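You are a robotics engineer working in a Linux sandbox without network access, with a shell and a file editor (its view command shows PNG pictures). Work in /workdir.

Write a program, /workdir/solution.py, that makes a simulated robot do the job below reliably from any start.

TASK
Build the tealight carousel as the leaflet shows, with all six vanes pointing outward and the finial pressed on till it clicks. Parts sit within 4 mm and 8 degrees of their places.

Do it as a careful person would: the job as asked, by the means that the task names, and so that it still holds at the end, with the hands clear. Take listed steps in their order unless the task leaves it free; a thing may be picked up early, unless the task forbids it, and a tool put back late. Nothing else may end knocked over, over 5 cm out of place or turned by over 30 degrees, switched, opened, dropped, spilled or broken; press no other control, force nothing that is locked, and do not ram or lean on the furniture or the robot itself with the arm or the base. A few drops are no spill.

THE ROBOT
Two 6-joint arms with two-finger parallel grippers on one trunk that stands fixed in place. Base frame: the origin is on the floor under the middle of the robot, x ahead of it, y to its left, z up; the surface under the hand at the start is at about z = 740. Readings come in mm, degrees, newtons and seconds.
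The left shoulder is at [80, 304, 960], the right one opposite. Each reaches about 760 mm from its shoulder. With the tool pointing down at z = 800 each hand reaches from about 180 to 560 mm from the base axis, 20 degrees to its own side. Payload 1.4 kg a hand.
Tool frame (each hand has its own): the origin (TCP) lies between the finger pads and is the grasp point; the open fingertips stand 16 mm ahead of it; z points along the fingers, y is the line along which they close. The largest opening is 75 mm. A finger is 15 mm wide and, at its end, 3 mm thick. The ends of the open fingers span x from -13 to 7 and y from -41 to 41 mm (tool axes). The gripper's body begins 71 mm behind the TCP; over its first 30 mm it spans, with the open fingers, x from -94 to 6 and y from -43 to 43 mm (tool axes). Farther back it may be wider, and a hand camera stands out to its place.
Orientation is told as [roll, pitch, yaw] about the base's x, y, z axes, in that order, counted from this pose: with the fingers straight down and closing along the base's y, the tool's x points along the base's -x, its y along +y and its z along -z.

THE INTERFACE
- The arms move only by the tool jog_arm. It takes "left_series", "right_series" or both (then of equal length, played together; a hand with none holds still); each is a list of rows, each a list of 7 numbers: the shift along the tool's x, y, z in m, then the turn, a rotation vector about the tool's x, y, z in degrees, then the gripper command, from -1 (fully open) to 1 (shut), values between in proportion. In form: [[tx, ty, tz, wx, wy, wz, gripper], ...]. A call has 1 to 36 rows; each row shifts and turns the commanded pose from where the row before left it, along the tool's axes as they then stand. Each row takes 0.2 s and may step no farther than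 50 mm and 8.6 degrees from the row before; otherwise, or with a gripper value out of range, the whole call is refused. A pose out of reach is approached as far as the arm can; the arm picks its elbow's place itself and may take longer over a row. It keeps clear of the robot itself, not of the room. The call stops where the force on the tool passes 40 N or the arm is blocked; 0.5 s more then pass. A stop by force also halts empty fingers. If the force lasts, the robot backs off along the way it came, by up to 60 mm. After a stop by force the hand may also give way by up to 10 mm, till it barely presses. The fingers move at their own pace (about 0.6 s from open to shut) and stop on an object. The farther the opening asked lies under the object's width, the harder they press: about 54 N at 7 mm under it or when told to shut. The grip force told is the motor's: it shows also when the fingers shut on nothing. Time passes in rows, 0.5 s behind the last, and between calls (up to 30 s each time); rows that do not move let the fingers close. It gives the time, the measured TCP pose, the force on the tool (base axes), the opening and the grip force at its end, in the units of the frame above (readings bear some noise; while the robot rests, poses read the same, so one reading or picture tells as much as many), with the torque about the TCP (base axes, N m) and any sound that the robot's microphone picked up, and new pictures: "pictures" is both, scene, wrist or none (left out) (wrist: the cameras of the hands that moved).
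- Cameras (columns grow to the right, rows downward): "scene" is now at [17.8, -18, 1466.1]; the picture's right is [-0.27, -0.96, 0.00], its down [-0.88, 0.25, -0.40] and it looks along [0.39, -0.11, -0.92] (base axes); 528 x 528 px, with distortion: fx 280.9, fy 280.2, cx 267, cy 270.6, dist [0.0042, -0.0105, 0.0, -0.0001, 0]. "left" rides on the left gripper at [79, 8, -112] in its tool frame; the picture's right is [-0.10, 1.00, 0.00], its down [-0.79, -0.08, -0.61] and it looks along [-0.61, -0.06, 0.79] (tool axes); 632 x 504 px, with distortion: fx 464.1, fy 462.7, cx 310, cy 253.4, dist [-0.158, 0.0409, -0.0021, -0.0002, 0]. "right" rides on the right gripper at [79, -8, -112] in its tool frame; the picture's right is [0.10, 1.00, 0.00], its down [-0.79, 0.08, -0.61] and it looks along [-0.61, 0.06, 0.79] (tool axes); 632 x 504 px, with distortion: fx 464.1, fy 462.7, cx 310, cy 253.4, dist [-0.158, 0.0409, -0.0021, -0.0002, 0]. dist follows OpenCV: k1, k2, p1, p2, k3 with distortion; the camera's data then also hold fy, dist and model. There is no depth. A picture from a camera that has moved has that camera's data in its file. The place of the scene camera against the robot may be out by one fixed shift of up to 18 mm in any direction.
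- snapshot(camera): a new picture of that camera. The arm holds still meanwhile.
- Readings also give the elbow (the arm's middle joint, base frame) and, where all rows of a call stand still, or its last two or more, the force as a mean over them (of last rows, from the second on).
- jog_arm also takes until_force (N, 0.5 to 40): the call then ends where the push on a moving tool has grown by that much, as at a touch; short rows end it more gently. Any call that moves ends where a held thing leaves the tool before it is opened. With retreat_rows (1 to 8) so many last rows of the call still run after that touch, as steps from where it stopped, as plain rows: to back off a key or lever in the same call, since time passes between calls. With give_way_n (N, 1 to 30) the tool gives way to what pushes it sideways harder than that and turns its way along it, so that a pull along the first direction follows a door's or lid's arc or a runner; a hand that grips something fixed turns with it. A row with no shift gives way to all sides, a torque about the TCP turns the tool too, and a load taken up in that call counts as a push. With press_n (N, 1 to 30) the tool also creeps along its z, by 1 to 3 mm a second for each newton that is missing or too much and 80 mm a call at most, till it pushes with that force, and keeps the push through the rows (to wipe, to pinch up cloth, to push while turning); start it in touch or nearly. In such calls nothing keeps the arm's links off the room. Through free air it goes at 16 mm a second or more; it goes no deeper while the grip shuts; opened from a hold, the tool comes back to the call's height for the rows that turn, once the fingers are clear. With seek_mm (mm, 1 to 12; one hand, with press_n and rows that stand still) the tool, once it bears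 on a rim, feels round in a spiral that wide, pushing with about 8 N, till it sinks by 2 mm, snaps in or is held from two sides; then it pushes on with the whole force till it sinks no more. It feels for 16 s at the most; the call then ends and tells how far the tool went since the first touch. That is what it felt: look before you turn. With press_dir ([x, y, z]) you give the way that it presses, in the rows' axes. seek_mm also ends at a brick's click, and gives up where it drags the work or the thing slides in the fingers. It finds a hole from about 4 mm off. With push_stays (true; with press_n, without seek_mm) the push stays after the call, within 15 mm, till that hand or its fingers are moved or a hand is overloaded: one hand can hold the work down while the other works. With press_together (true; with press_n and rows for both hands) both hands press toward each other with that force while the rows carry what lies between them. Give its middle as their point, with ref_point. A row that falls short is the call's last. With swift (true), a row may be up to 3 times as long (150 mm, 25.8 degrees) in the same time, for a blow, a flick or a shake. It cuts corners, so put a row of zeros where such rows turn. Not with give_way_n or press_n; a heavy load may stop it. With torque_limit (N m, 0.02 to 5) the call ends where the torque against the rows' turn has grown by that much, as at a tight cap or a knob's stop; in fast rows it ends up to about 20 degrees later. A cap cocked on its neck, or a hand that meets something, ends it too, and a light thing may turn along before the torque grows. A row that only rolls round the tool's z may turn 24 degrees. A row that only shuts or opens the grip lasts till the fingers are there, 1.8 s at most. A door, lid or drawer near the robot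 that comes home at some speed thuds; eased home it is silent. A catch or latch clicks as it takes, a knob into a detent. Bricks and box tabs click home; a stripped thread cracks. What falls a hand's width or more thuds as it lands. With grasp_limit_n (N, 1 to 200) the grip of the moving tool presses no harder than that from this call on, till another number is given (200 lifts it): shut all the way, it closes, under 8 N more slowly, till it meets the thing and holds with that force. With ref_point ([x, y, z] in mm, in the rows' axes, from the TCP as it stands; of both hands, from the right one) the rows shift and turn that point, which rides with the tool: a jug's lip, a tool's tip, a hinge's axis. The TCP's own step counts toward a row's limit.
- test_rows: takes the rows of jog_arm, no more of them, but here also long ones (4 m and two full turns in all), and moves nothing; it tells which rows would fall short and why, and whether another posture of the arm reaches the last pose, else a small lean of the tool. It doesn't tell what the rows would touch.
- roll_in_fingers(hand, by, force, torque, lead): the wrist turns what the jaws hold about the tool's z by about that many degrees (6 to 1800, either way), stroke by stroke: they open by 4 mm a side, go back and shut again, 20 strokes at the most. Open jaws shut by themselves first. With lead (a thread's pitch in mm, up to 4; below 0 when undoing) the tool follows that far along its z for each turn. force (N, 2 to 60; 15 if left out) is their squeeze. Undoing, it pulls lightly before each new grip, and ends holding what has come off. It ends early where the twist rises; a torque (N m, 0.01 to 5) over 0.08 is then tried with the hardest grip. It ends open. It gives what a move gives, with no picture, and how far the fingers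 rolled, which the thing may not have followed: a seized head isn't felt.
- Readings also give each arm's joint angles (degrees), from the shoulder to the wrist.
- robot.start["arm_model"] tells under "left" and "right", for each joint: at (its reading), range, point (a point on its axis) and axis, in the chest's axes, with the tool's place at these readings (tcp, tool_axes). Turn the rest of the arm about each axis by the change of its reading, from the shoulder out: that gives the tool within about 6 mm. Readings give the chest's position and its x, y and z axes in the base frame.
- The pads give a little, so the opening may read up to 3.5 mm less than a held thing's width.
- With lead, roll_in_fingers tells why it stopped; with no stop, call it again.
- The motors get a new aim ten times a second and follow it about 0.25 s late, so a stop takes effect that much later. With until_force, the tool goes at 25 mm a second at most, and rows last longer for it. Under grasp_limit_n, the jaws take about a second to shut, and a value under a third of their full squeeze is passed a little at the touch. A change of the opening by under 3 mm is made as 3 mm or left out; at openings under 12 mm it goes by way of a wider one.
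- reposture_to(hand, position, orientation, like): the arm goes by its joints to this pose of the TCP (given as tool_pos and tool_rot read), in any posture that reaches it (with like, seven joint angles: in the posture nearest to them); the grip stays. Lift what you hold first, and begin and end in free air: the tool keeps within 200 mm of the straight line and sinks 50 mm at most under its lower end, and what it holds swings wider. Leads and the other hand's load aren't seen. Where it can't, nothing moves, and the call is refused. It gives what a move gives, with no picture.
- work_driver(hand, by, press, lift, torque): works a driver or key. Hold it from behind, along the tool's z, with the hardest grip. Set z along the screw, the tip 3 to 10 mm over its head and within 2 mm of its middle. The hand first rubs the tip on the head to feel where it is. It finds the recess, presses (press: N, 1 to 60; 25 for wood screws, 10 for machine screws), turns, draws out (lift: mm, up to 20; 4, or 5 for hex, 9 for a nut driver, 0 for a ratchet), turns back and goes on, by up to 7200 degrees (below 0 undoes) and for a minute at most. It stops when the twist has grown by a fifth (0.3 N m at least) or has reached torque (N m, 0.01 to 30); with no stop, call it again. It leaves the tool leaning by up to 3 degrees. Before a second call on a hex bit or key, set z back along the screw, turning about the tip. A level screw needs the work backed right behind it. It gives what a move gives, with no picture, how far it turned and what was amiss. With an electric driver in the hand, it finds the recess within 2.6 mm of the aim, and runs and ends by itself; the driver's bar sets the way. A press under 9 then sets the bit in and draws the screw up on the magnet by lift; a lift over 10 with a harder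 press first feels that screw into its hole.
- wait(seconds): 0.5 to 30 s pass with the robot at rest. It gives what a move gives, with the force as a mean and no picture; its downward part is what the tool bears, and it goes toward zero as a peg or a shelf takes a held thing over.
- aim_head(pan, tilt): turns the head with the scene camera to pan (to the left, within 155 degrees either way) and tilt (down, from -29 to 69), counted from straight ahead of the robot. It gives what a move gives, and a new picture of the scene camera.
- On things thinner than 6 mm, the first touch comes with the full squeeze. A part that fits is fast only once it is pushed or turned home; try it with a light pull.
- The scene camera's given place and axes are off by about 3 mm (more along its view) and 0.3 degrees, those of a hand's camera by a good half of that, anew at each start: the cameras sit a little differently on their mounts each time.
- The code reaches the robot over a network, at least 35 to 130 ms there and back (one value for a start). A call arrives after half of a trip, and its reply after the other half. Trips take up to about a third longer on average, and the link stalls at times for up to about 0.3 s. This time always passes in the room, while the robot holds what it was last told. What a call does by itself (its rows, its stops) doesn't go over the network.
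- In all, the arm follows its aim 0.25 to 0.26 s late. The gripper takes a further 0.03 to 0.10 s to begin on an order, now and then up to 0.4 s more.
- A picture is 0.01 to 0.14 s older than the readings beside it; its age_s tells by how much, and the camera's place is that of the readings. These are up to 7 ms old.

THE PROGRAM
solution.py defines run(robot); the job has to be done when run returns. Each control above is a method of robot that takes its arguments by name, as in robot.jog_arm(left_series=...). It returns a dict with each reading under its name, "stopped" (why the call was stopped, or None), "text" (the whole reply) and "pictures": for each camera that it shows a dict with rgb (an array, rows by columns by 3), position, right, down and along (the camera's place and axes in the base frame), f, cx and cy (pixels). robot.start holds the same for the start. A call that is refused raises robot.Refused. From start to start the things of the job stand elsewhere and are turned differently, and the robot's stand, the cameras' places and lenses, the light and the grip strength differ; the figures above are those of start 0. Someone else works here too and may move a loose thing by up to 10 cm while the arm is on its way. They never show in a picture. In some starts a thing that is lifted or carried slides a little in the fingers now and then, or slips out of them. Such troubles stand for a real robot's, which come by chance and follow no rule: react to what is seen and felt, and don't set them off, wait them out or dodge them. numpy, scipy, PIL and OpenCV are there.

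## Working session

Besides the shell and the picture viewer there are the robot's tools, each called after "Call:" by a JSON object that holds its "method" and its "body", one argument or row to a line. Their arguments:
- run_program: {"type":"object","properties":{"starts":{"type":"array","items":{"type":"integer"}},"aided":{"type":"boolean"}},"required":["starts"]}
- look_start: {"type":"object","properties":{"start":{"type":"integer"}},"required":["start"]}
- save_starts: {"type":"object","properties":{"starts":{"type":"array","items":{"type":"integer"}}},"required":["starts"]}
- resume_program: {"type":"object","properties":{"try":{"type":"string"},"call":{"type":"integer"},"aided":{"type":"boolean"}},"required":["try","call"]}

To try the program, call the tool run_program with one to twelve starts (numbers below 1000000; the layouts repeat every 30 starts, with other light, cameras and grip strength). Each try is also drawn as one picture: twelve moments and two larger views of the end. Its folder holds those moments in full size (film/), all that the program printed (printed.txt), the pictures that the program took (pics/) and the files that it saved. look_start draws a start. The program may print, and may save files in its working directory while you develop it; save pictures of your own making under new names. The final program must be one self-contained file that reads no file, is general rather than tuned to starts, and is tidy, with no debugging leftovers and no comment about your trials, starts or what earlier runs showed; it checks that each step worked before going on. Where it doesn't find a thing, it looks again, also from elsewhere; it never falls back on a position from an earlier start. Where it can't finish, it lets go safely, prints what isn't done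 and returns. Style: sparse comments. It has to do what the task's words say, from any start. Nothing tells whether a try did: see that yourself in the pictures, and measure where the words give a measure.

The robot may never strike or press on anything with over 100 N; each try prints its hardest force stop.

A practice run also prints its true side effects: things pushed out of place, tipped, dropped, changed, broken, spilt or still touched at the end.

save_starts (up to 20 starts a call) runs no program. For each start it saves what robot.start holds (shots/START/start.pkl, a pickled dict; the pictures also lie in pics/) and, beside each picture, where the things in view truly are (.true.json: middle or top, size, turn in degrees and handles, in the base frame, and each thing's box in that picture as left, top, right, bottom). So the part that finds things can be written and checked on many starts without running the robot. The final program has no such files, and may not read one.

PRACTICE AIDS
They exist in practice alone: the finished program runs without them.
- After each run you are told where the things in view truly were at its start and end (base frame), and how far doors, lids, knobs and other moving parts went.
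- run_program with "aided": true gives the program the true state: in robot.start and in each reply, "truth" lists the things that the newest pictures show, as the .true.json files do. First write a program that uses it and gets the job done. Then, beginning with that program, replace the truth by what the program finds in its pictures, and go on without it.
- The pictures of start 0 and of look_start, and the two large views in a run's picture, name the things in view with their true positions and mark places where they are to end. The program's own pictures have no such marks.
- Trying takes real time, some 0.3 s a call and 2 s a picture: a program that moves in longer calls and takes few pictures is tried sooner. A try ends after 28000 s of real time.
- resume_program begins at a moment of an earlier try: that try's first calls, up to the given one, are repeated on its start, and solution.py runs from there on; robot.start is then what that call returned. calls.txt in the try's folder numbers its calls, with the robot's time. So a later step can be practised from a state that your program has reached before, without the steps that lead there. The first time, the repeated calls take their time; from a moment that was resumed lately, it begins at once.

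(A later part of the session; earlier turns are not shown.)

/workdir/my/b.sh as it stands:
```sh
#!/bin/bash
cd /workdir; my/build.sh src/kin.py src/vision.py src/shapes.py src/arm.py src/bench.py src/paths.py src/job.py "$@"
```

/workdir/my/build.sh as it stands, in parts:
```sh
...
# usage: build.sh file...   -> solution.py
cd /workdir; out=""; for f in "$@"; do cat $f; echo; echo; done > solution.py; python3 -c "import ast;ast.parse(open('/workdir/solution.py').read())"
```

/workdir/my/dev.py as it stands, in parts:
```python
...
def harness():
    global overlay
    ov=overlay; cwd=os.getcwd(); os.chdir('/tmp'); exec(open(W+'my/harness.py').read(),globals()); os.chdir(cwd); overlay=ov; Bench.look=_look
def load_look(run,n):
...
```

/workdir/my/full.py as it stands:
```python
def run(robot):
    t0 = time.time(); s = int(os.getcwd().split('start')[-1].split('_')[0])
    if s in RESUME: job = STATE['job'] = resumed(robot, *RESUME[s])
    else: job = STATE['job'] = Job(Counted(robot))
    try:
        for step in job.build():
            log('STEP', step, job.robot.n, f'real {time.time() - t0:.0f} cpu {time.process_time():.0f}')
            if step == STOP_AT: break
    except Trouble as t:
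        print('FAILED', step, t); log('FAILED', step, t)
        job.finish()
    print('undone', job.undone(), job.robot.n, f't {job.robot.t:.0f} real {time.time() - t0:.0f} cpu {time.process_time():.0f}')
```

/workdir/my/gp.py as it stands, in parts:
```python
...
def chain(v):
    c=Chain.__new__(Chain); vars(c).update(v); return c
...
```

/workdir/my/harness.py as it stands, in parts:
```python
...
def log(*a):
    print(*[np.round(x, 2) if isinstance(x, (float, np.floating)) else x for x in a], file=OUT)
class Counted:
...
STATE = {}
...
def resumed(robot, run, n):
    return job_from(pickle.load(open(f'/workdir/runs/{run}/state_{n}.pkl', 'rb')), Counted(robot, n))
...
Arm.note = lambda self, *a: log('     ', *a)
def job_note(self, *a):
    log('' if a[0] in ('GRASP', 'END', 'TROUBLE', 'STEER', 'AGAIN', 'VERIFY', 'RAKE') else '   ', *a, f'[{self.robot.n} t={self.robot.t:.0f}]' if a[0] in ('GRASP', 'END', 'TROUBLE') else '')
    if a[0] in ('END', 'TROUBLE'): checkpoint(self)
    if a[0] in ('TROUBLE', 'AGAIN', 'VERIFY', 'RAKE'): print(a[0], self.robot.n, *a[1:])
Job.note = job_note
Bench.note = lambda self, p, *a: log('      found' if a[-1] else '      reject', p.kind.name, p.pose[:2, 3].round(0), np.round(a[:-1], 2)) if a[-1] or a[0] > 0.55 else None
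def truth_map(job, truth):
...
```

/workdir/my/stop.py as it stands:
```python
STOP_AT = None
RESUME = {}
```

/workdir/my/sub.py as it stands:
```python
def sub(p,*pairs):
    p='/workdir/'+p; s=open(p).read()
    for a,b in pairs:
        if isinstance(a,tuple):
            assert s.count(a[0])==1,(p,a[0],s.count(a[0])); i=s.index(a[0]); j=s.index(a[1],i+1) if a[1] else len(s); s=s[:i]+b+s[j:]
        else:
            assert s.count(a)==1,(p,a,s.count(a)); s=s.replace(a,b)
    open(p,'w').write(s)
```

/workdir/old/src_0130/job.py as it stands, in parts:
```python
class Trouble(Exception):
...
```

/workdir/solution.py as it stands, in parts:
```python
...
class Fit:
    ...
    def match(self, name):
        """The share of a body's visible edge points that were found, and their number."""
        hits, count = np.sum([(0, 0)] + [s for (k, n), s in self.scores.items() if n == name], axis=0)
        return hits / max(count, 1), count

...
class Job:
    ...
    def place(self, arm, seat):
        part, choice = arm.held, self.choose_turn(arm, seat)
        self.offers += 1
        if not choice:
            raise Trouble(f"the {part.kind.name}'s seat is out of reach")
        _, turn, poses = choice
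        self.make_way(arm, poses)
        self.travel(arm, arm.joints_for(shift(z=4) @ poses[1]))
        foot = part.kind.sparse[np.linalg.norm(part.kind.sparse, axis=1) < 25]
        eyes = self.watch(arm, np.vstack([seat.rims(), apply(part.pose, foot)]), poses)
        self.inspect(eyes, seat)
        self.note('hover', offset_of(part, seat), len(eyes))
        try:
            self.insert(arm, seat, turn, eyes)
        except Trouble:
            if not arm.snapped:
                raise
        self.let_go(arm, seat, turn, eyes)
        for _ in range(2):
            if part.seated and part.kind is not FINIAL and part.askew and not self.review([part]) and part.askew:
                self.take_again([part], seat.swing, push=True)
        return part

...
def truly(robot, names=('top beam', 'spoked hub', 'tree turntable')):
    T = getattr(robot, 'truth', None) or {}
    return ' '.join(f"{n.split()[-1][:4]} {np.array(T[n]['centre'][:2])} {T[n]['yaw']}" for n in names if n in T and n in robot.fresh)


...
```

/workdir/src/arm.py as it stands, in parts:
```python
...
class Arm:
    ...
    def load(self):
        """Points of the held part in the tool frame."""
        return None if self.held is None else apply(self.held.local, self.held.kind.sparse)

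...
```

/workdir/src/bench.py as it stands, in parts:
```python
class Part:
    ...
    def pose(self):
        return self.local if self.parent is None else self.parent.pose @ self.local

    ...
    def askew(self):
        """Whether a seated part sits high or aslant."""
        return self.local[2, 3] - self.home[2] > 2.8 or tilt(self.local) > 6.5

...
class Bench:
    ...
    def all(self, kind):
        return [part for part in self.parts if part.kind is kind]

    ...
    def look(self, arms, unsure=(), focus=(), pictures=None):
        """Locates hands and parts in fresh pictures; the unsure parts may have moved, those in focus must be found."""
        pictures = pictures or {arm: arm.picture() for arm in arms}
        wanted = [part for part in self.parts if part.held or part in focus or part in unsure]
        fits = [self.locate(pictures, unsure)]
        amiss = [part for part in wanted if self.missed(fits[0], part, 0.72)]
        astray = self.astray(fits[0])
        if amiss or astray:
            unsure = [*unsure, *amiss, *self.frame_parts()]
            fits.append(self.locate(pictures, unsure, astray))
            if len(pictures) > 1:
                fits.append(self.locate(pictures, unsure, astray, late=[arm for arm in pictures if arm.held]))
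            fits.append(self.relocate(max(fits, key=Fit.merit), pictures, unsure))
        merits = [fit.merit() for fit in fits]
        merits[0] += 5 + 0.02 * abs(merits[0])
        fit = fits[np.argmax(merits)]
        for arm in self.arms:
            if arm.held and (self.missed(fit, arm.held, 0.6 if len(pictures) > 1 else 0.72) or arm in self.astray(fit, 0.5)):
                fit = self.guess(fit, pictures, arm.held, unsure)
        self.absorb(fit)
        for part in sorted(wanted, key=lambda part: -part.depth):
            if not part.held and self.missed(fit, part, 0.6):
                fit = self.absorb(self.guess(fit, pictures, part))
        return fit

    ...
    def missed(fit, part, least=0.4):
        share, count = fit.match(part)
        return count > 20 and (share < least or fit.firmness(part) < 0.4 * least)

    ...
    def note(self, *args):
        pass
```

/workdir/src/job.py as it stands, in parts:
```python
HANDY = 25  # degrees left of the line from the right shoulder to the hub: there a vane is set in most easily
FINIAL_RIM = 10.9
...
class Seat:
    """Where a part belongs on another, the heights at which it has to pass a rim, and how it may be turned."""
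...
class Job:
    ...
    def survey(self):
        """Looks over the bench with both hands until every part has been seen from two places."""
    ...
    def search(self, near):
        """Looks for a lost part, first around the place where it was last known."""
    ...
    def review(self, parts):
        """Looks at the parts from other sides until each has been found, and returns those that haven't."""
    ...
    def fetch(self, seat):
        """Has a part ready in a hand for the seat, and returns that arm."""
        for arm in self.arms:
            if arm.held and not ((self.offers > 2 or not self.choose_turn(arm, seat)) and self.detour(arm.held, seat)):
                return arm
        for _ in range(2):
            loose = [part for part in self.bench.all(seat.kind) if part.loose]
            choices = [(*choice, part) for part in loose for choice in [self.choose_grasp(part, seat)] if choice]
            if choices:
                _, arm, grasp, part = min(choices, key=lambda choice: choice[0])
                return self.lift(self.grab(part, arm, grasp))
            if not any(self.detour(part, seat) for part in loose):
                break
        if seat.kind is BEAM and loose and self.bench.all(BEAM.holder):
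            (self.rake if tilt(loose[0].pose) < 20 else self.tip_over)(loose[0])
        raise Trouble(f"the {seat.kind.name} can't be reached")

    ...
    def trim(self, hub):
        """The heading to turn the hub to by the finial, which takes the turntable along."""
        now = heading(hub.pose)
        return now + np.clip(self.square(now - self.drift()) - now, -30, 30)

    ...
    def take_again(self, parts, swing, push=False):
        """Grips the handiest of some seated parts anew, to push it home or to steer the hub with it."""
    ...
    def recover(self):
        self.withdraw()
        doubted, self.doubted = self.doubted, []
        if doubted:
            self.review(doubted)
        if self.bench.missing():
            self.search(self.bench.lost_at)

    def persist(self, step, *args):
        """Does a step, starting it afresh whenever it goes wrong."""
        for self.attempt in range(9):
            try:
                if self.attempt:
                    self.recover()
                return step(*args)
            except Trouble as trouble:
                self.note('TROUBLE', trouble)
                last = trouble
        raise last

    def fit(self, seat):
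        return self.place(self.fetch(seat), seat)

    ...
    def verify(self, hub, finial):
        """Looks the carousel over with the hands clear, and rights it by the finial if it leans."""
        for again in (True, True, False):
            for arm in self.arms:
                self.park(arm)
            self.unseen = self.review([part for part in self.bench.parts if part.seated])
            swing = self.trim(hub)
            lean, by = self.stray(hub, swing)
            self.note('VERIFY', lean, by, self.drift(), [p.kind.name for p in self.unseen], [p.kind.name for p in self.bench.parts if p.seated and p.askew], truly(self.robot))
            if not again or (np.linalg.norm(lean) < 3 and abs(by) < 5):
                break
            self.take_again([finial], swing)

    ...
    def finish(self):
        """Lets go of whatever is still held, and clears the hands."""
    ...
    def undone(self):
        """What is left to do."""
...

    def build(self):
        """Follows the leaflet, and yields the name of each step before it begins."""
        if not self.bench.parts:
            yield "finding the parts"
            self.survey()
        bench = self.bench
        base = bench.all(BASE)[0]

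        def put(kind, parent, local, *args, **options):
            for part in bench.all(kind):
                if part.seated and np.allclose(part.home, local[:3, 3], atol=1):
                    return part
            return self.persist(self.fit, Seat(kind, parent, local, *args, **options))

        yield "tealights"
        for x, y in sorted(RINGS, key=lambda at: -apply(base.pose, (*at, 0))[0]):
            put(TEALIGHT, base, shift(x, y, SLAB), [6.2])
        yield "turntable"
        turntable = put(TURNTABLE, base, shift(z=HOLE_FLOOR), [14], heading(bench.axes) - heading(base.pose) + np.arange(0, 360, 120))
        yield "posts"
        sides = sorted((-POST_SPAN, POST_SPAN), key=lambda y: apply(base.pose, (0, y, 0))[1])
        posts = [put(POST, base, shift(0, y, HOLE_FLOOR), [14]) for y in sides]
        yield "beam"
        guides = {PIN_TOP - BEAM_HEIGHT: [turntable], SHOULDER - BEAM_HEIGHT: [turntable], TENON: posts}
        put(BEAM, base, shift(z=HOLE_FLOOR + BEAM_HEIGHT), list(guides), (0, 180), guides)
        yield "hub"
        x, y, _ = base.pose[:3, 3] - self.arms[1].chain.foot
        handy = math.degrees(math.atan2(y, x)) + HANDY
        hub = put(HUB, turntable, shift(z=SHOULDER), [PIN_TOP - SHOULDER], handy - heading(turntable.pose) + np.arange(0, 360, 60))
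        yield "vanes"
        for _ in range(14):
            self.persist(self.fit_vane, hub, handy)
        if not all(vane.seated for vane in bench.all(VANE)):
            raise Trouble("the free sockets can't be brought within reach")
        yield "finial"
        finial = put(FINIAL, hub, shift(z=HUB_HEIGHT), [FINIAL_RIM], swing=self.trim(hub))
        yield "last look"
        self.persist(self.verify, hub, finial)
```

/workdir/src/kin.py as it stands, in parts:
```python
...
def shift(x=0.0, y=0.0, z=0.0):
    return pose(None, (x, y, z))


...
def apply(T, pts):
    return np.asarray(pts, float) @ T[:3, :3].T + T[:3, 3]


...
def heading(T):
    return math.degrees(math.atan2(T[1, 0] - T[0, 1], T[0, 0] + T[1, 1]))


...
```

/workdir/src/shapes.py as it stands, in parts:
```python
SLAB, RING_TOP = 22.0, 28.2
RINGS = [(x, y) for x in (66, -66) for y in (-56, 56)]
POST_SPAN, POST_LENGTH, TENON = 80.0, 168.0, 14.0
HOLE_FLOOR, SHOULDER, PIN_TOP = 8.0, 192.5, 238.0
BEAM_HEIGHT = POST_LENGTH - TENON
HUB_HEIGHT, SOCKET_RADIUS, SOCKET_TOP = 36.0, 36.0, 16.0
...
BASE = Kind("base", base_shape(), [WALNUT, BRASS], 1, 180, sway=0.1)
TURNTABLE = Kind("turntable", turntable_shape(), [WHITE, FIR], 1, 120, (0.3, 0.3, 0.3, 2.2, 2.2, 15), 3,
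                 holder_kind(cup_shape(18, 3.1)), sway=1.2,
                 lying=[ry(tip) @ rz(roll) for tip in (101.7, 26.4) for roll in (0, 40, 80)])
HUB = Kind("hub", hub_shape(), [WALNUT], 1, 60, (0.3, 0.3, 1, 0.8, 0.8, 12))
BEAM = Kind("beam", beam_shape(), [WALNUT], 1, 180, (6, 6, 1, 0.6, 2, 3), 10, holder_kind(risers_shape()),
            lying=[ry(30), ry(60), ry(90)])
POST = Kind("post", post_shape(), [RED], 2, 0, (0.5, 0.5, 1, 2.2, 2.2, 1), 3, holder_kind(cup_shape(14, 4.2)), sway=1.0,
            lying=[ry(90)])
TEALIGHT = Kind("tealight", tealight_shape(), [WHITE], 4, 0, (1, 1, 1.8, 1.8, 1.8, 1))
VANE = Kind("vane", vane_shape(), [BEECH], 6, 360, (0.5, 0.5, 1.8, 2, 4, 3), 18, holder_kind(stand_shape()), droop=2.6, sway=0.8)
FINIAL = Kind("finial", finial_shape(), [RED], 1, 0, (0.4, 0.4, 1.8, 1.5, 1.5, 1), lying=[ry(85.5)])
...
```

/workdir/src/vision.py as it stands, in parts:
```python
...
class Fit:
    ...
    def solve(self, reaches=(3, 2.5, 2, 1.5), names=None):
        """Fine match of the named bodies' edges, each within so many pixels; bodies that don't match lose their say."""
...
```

```bash
cd /workdir; cat > /tmp/e8.py <<'EOF'
exec(open('/workdir/my/sub.py').read())
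sub('src/bench.py', ("self.home[2] > 2.8 or", "self.home[2] > 2.3 or"),
 ("""        for part in sorted(wanted, key=lambda part: -part.depth):
            if not part.held and self.missed(fit, part, 0.6):""", """        capped = self.all(POST) if any(beam.seated for beam in self.all(BEAM)) else []
        for part in sorted(wanted, key=lambda part: -part.depth):
            if not part.held and part not in capped and self.missed(fit, part, 0.6):"""))
sub('src/job.py',
 ("""        for _ in range(2):
            if part.seated and part.kind is not FINIAL and part.askew and not self.review([part]) and part.askew:
                self.take_again([part], seat.swing, push=True)
        return part
""", """        if part.seated and part.kind is not FINIAL:
            self.reseat(part, seat.swing)
        return part

    def reseat(self, part, swing):
        \"\"\"Looks again at a part that seems to sit high or aslant, and pushes it home if it does.\"\"\"
        for _ in range(2):
            if part.askew and not self.review([part]) and part.askew:
                self.take_again([part], swing, push=True)

    def look_over(self):
        \"\"\"Looks at all that has been built, and reseats the small parts that have been jolted.\"\"\"
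        seated = [part for part in self.bench.parts if part.seated]
        self.unseen = self.review(seated) if seated else []
        for part in seated:
            if part.kind in (TEALIGHT, VANE):
                self.reseat(part, heading(part.parent.pose) if part.kind is VANE else None)
"""),
 ("""            self.search(self.bench.lost_at)
""", """            self.search(self.bench.lost_at)
            if any(part.fallen for part in self.bench.parts) and not any(arm.held for arm in self.arms):
                self.look_over()
"""),
 ("""            self.unseen = self.review([part for part in self.bench.parts if part.seated])
""", """            self.look_over()
"""),
 ("except Trouble as trouble:\n                self.note('TROUBLE'", "except (Trouble, self.robot.Refused) as trouble:\n                self.note('TROUBLE'"),
 (("    def build(self):", None), '''    def build(self):
        """Follows the leaflet."""
        if not self.bench.parts:  # dev
            self.persist(self.survey)
        bench = self.bench
        base = bench.all(BASE)[0]

        def put(kind, parent, local, *args, **options):
            self.note('STEP', kind.name)
            for part in bench.all(kind):  # dev
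                if part.seated and np.allclose(part.home, local[:3, 3], atol=1):  # dev
                    return part  # dev
            return self.persist(self.fit, Seat(kind, parent, local, *args, **options))

        for x, y in sorted(RINGS, key=lambda at: -apply(base.pose, (*at, 0))[0]):
            put(TEALIGHT, base, shift(x, y, SLAB), [6.2])
        turns = heading(bench.axes) - heading(base.pose) + np.arange(0, 360, 120)
        turntable = put(TURNTABLE, base, shift(z=HOLE_FLOOR), [14], turns)
        sides = sorted((-POST_SPAN, POST_SPAN), key=lambda y: apply(base.pose, (0, y, 0))[1])
        posts = [put(POST, base, shift(0, y, HOLE_FLOOR), [14]) for y in sides]
        guides = {PIN_TOP - BEAM_HEIGHT: [turntable], SHOULDER - BEAM_HEIGHT: [turntable], TENON: posts}
        put(BEAM, base, shift(z=HOLE_FLOOR + BEAM_HEIGHT), list(guides), (0, 180), guides)
        x, y, _ = base.pose[:3, 3] - self.arms[1].chain.foot
        handy = math.degrees(math.atan2(y, x)) + HANDY
        turns = handy - heading(turntable.pose) + np.arange(0, 360, 60)
        hub = put(HUB, turntable, shift(z=SHOULDER), [PIN_TOP - SHOULDER], turns)
        self.note('STEP', 'vanes')
        for _ in range(14):
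            self.persist(self.fit_vane, hub, handy)
        if not all(vane.seated for vane in bench.all(VANE)):
            raise Trouble("the free sockets can't be brought within reach")
        finial = put(FINIAL, hub, shift(z=HUB_HEIGHT), [FINIAL_RIM], swing=self.trim(hub))
        self.note('STEP', 'last look')
        self.persist(self.verify, hub, finial)
'''))
sub('src/job.py', ("self.persist(self.survey)", "self.survey()"))
sub('my/harness.py', ("def job_note(self, *a):\n", "def job_note(self, *a):\n    if a[0] == 'STEP':\n        STATE['step'] = a[1]; log(*a, self.robot.n, f'cpu {time.process_time():.0f}')\n        if a[1] == globals().get('STOP_AT'): raise KeyboardInterrupt\n        return\n"))
open('/workdir/my/full.py','w').write('''def run(robot):
    t0 = time.time(); s = int(os.getcwd().split('start')[-1].split('_')[0])
    if s in RESUME: job = STATE['job'] = resumed(robot, *RESUME[s])
    else: job = STATE['job'] = Job(Counted(robot))
    try: job.build()
    except KeyboardInterrupt: pass
    except Trouble as t:
        print('FAILED', STATE.get('step'), t); log('FAILED', STATE.get('step'), t)
    job.finish()
    print('undone', job.undone(), job.robot.n, f't {job.robot.t:.0f} real {time.time() - t0:.0f} cpu {time.process_time():.0f}')
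''')
EOF
python3 /tmp/e8.py
python3 - <<'EOF'
import pickle,glob,sys
exec(open('/workdir/my/dev.py').read())
n=0;bad=[]
for d in sorted(glob.glob('/workdir/runs/0[234]*_start*')):
    f=sorted(glob.glob(d+'/look_*.pkl'))[:1]
    if f:
        try: st=pickle.load(open(f[0],'rb'))
        except Exception: continue
        for a in st['arms']:
            n+=1
            if not a.get('calibrated',True): bad.append(d[-12:]+a['side'])
print(n,bad)
EOF
du -sh runs; df -h . | tail -1
```

```text
126 []
13G	runs
/dev/vda        252G   14G   68G  17% /
```

```bash
cd /workdir; cat > src/main.py <<'EOF'
def run(robot):
    job = Job(robot)
    try:
        job.build()
    except Exception as error:
        print("Stopped:", error)
    job.finish()
    undone = job.undone()
    print("Not done: " + "; ".join(undone) if undone else "The carousel is built.")
EOF
cat > my/final.py <<'EOF'
import re,ast
parts=[]
for f in ['kin','vision','shapes','arm','bench','paths','job','main']:
    s=open(f'/workdir/src/{f}.py').read()
    s=re.sub(r'\n    def note\(self, \*args\):\n        pass\n','',s)
    s=s.replace("        if not self.bench.parts:  # dev\n            self.survey()","        self.survey()")
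    s='\n'.join(l for l in s.split('\n') if not re.match(r'\s*self\.note\(',l) and not l.endswith('# dev'))
    parts.append(s.strip('\n'))
text='\n\n\n'.join(parts)+'\n'
ast.parse(text); assert 'note(' not in text and 'truly(' not in text and 'offset_of' not in text
open('/workdir/solution.py','w').write(text)
names=set(re.findall(r'(?:def|class) (\w+)',text))|set(re.findall(r'^([A-Z_]+)\b',text,re.M))|set(re.findall(r'self\.(\w+)\s*[,=]',text))
print(len(text.split('\n')),'lines; longest',max(map(len,text.split('\n'))),'; used once:',[n for n in names if len(re.findall(r'\b'+n+r'\b',text))<2])
EOF
python3 my/final.py; python3 -c "import pyflakes" ; python3 -c "
import time; t=time.time(); exec(open('/workdir/solution.py').read()); print(time.time()-t)"; grep -n "self.reply\|calibrated\|self.force\|\.reply" solution.py; awk 'length>130' solution.py | wc -l;  awk 'length>120' solution.py | wc -l
```

```text
2201 lines; longest 166 ; used once: ['run']
1.124450445175171
781:        self.reply = reply
785:        self.force = np.array(reply[self.side + "_wrist_force"], float)
795:        self.calibrated = fit.search().solve().match("hand")[0] > 0.65
796:        if self.calibrated:
1486:        self.width, self.force, self.lift, self.hover, self.opening = width, force, lift, hover, min(width + spare, 60)
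9
61Traceback (most recent call last):
  File "<string>", line 1, in <module>
    import pyflakes
ModuleNotFoundError: No module named 'pyflakes'
```

```bash
cd /workdir; cat > /tmp/e9.py <<'EOF'
exec(open('/workdir/my/sub.py').read())
sub('src/arm.py', ("        self.reply = reply\n", ""), ('_wrist_force"], float)\n', '_wrist_force"], float)  # dev\n'),
 ("""        self.calibrated = fit.search().solve().match("hand")[0] > 0.65
        if self.calibrated:
""", """        if fit.search().solve().match("hand")[0] > 0.65:
"""))
EOF
python3 /tmp/e9.py; rm -rf runs/01[0-9]_start* runs/02[0-6]_start*/look_*.pkl; my/b.sh my/harness.py my/stop.py my/full.py; mkdir -p old/src043; cp src/*.py old/src043
```

```text
(no output)
```

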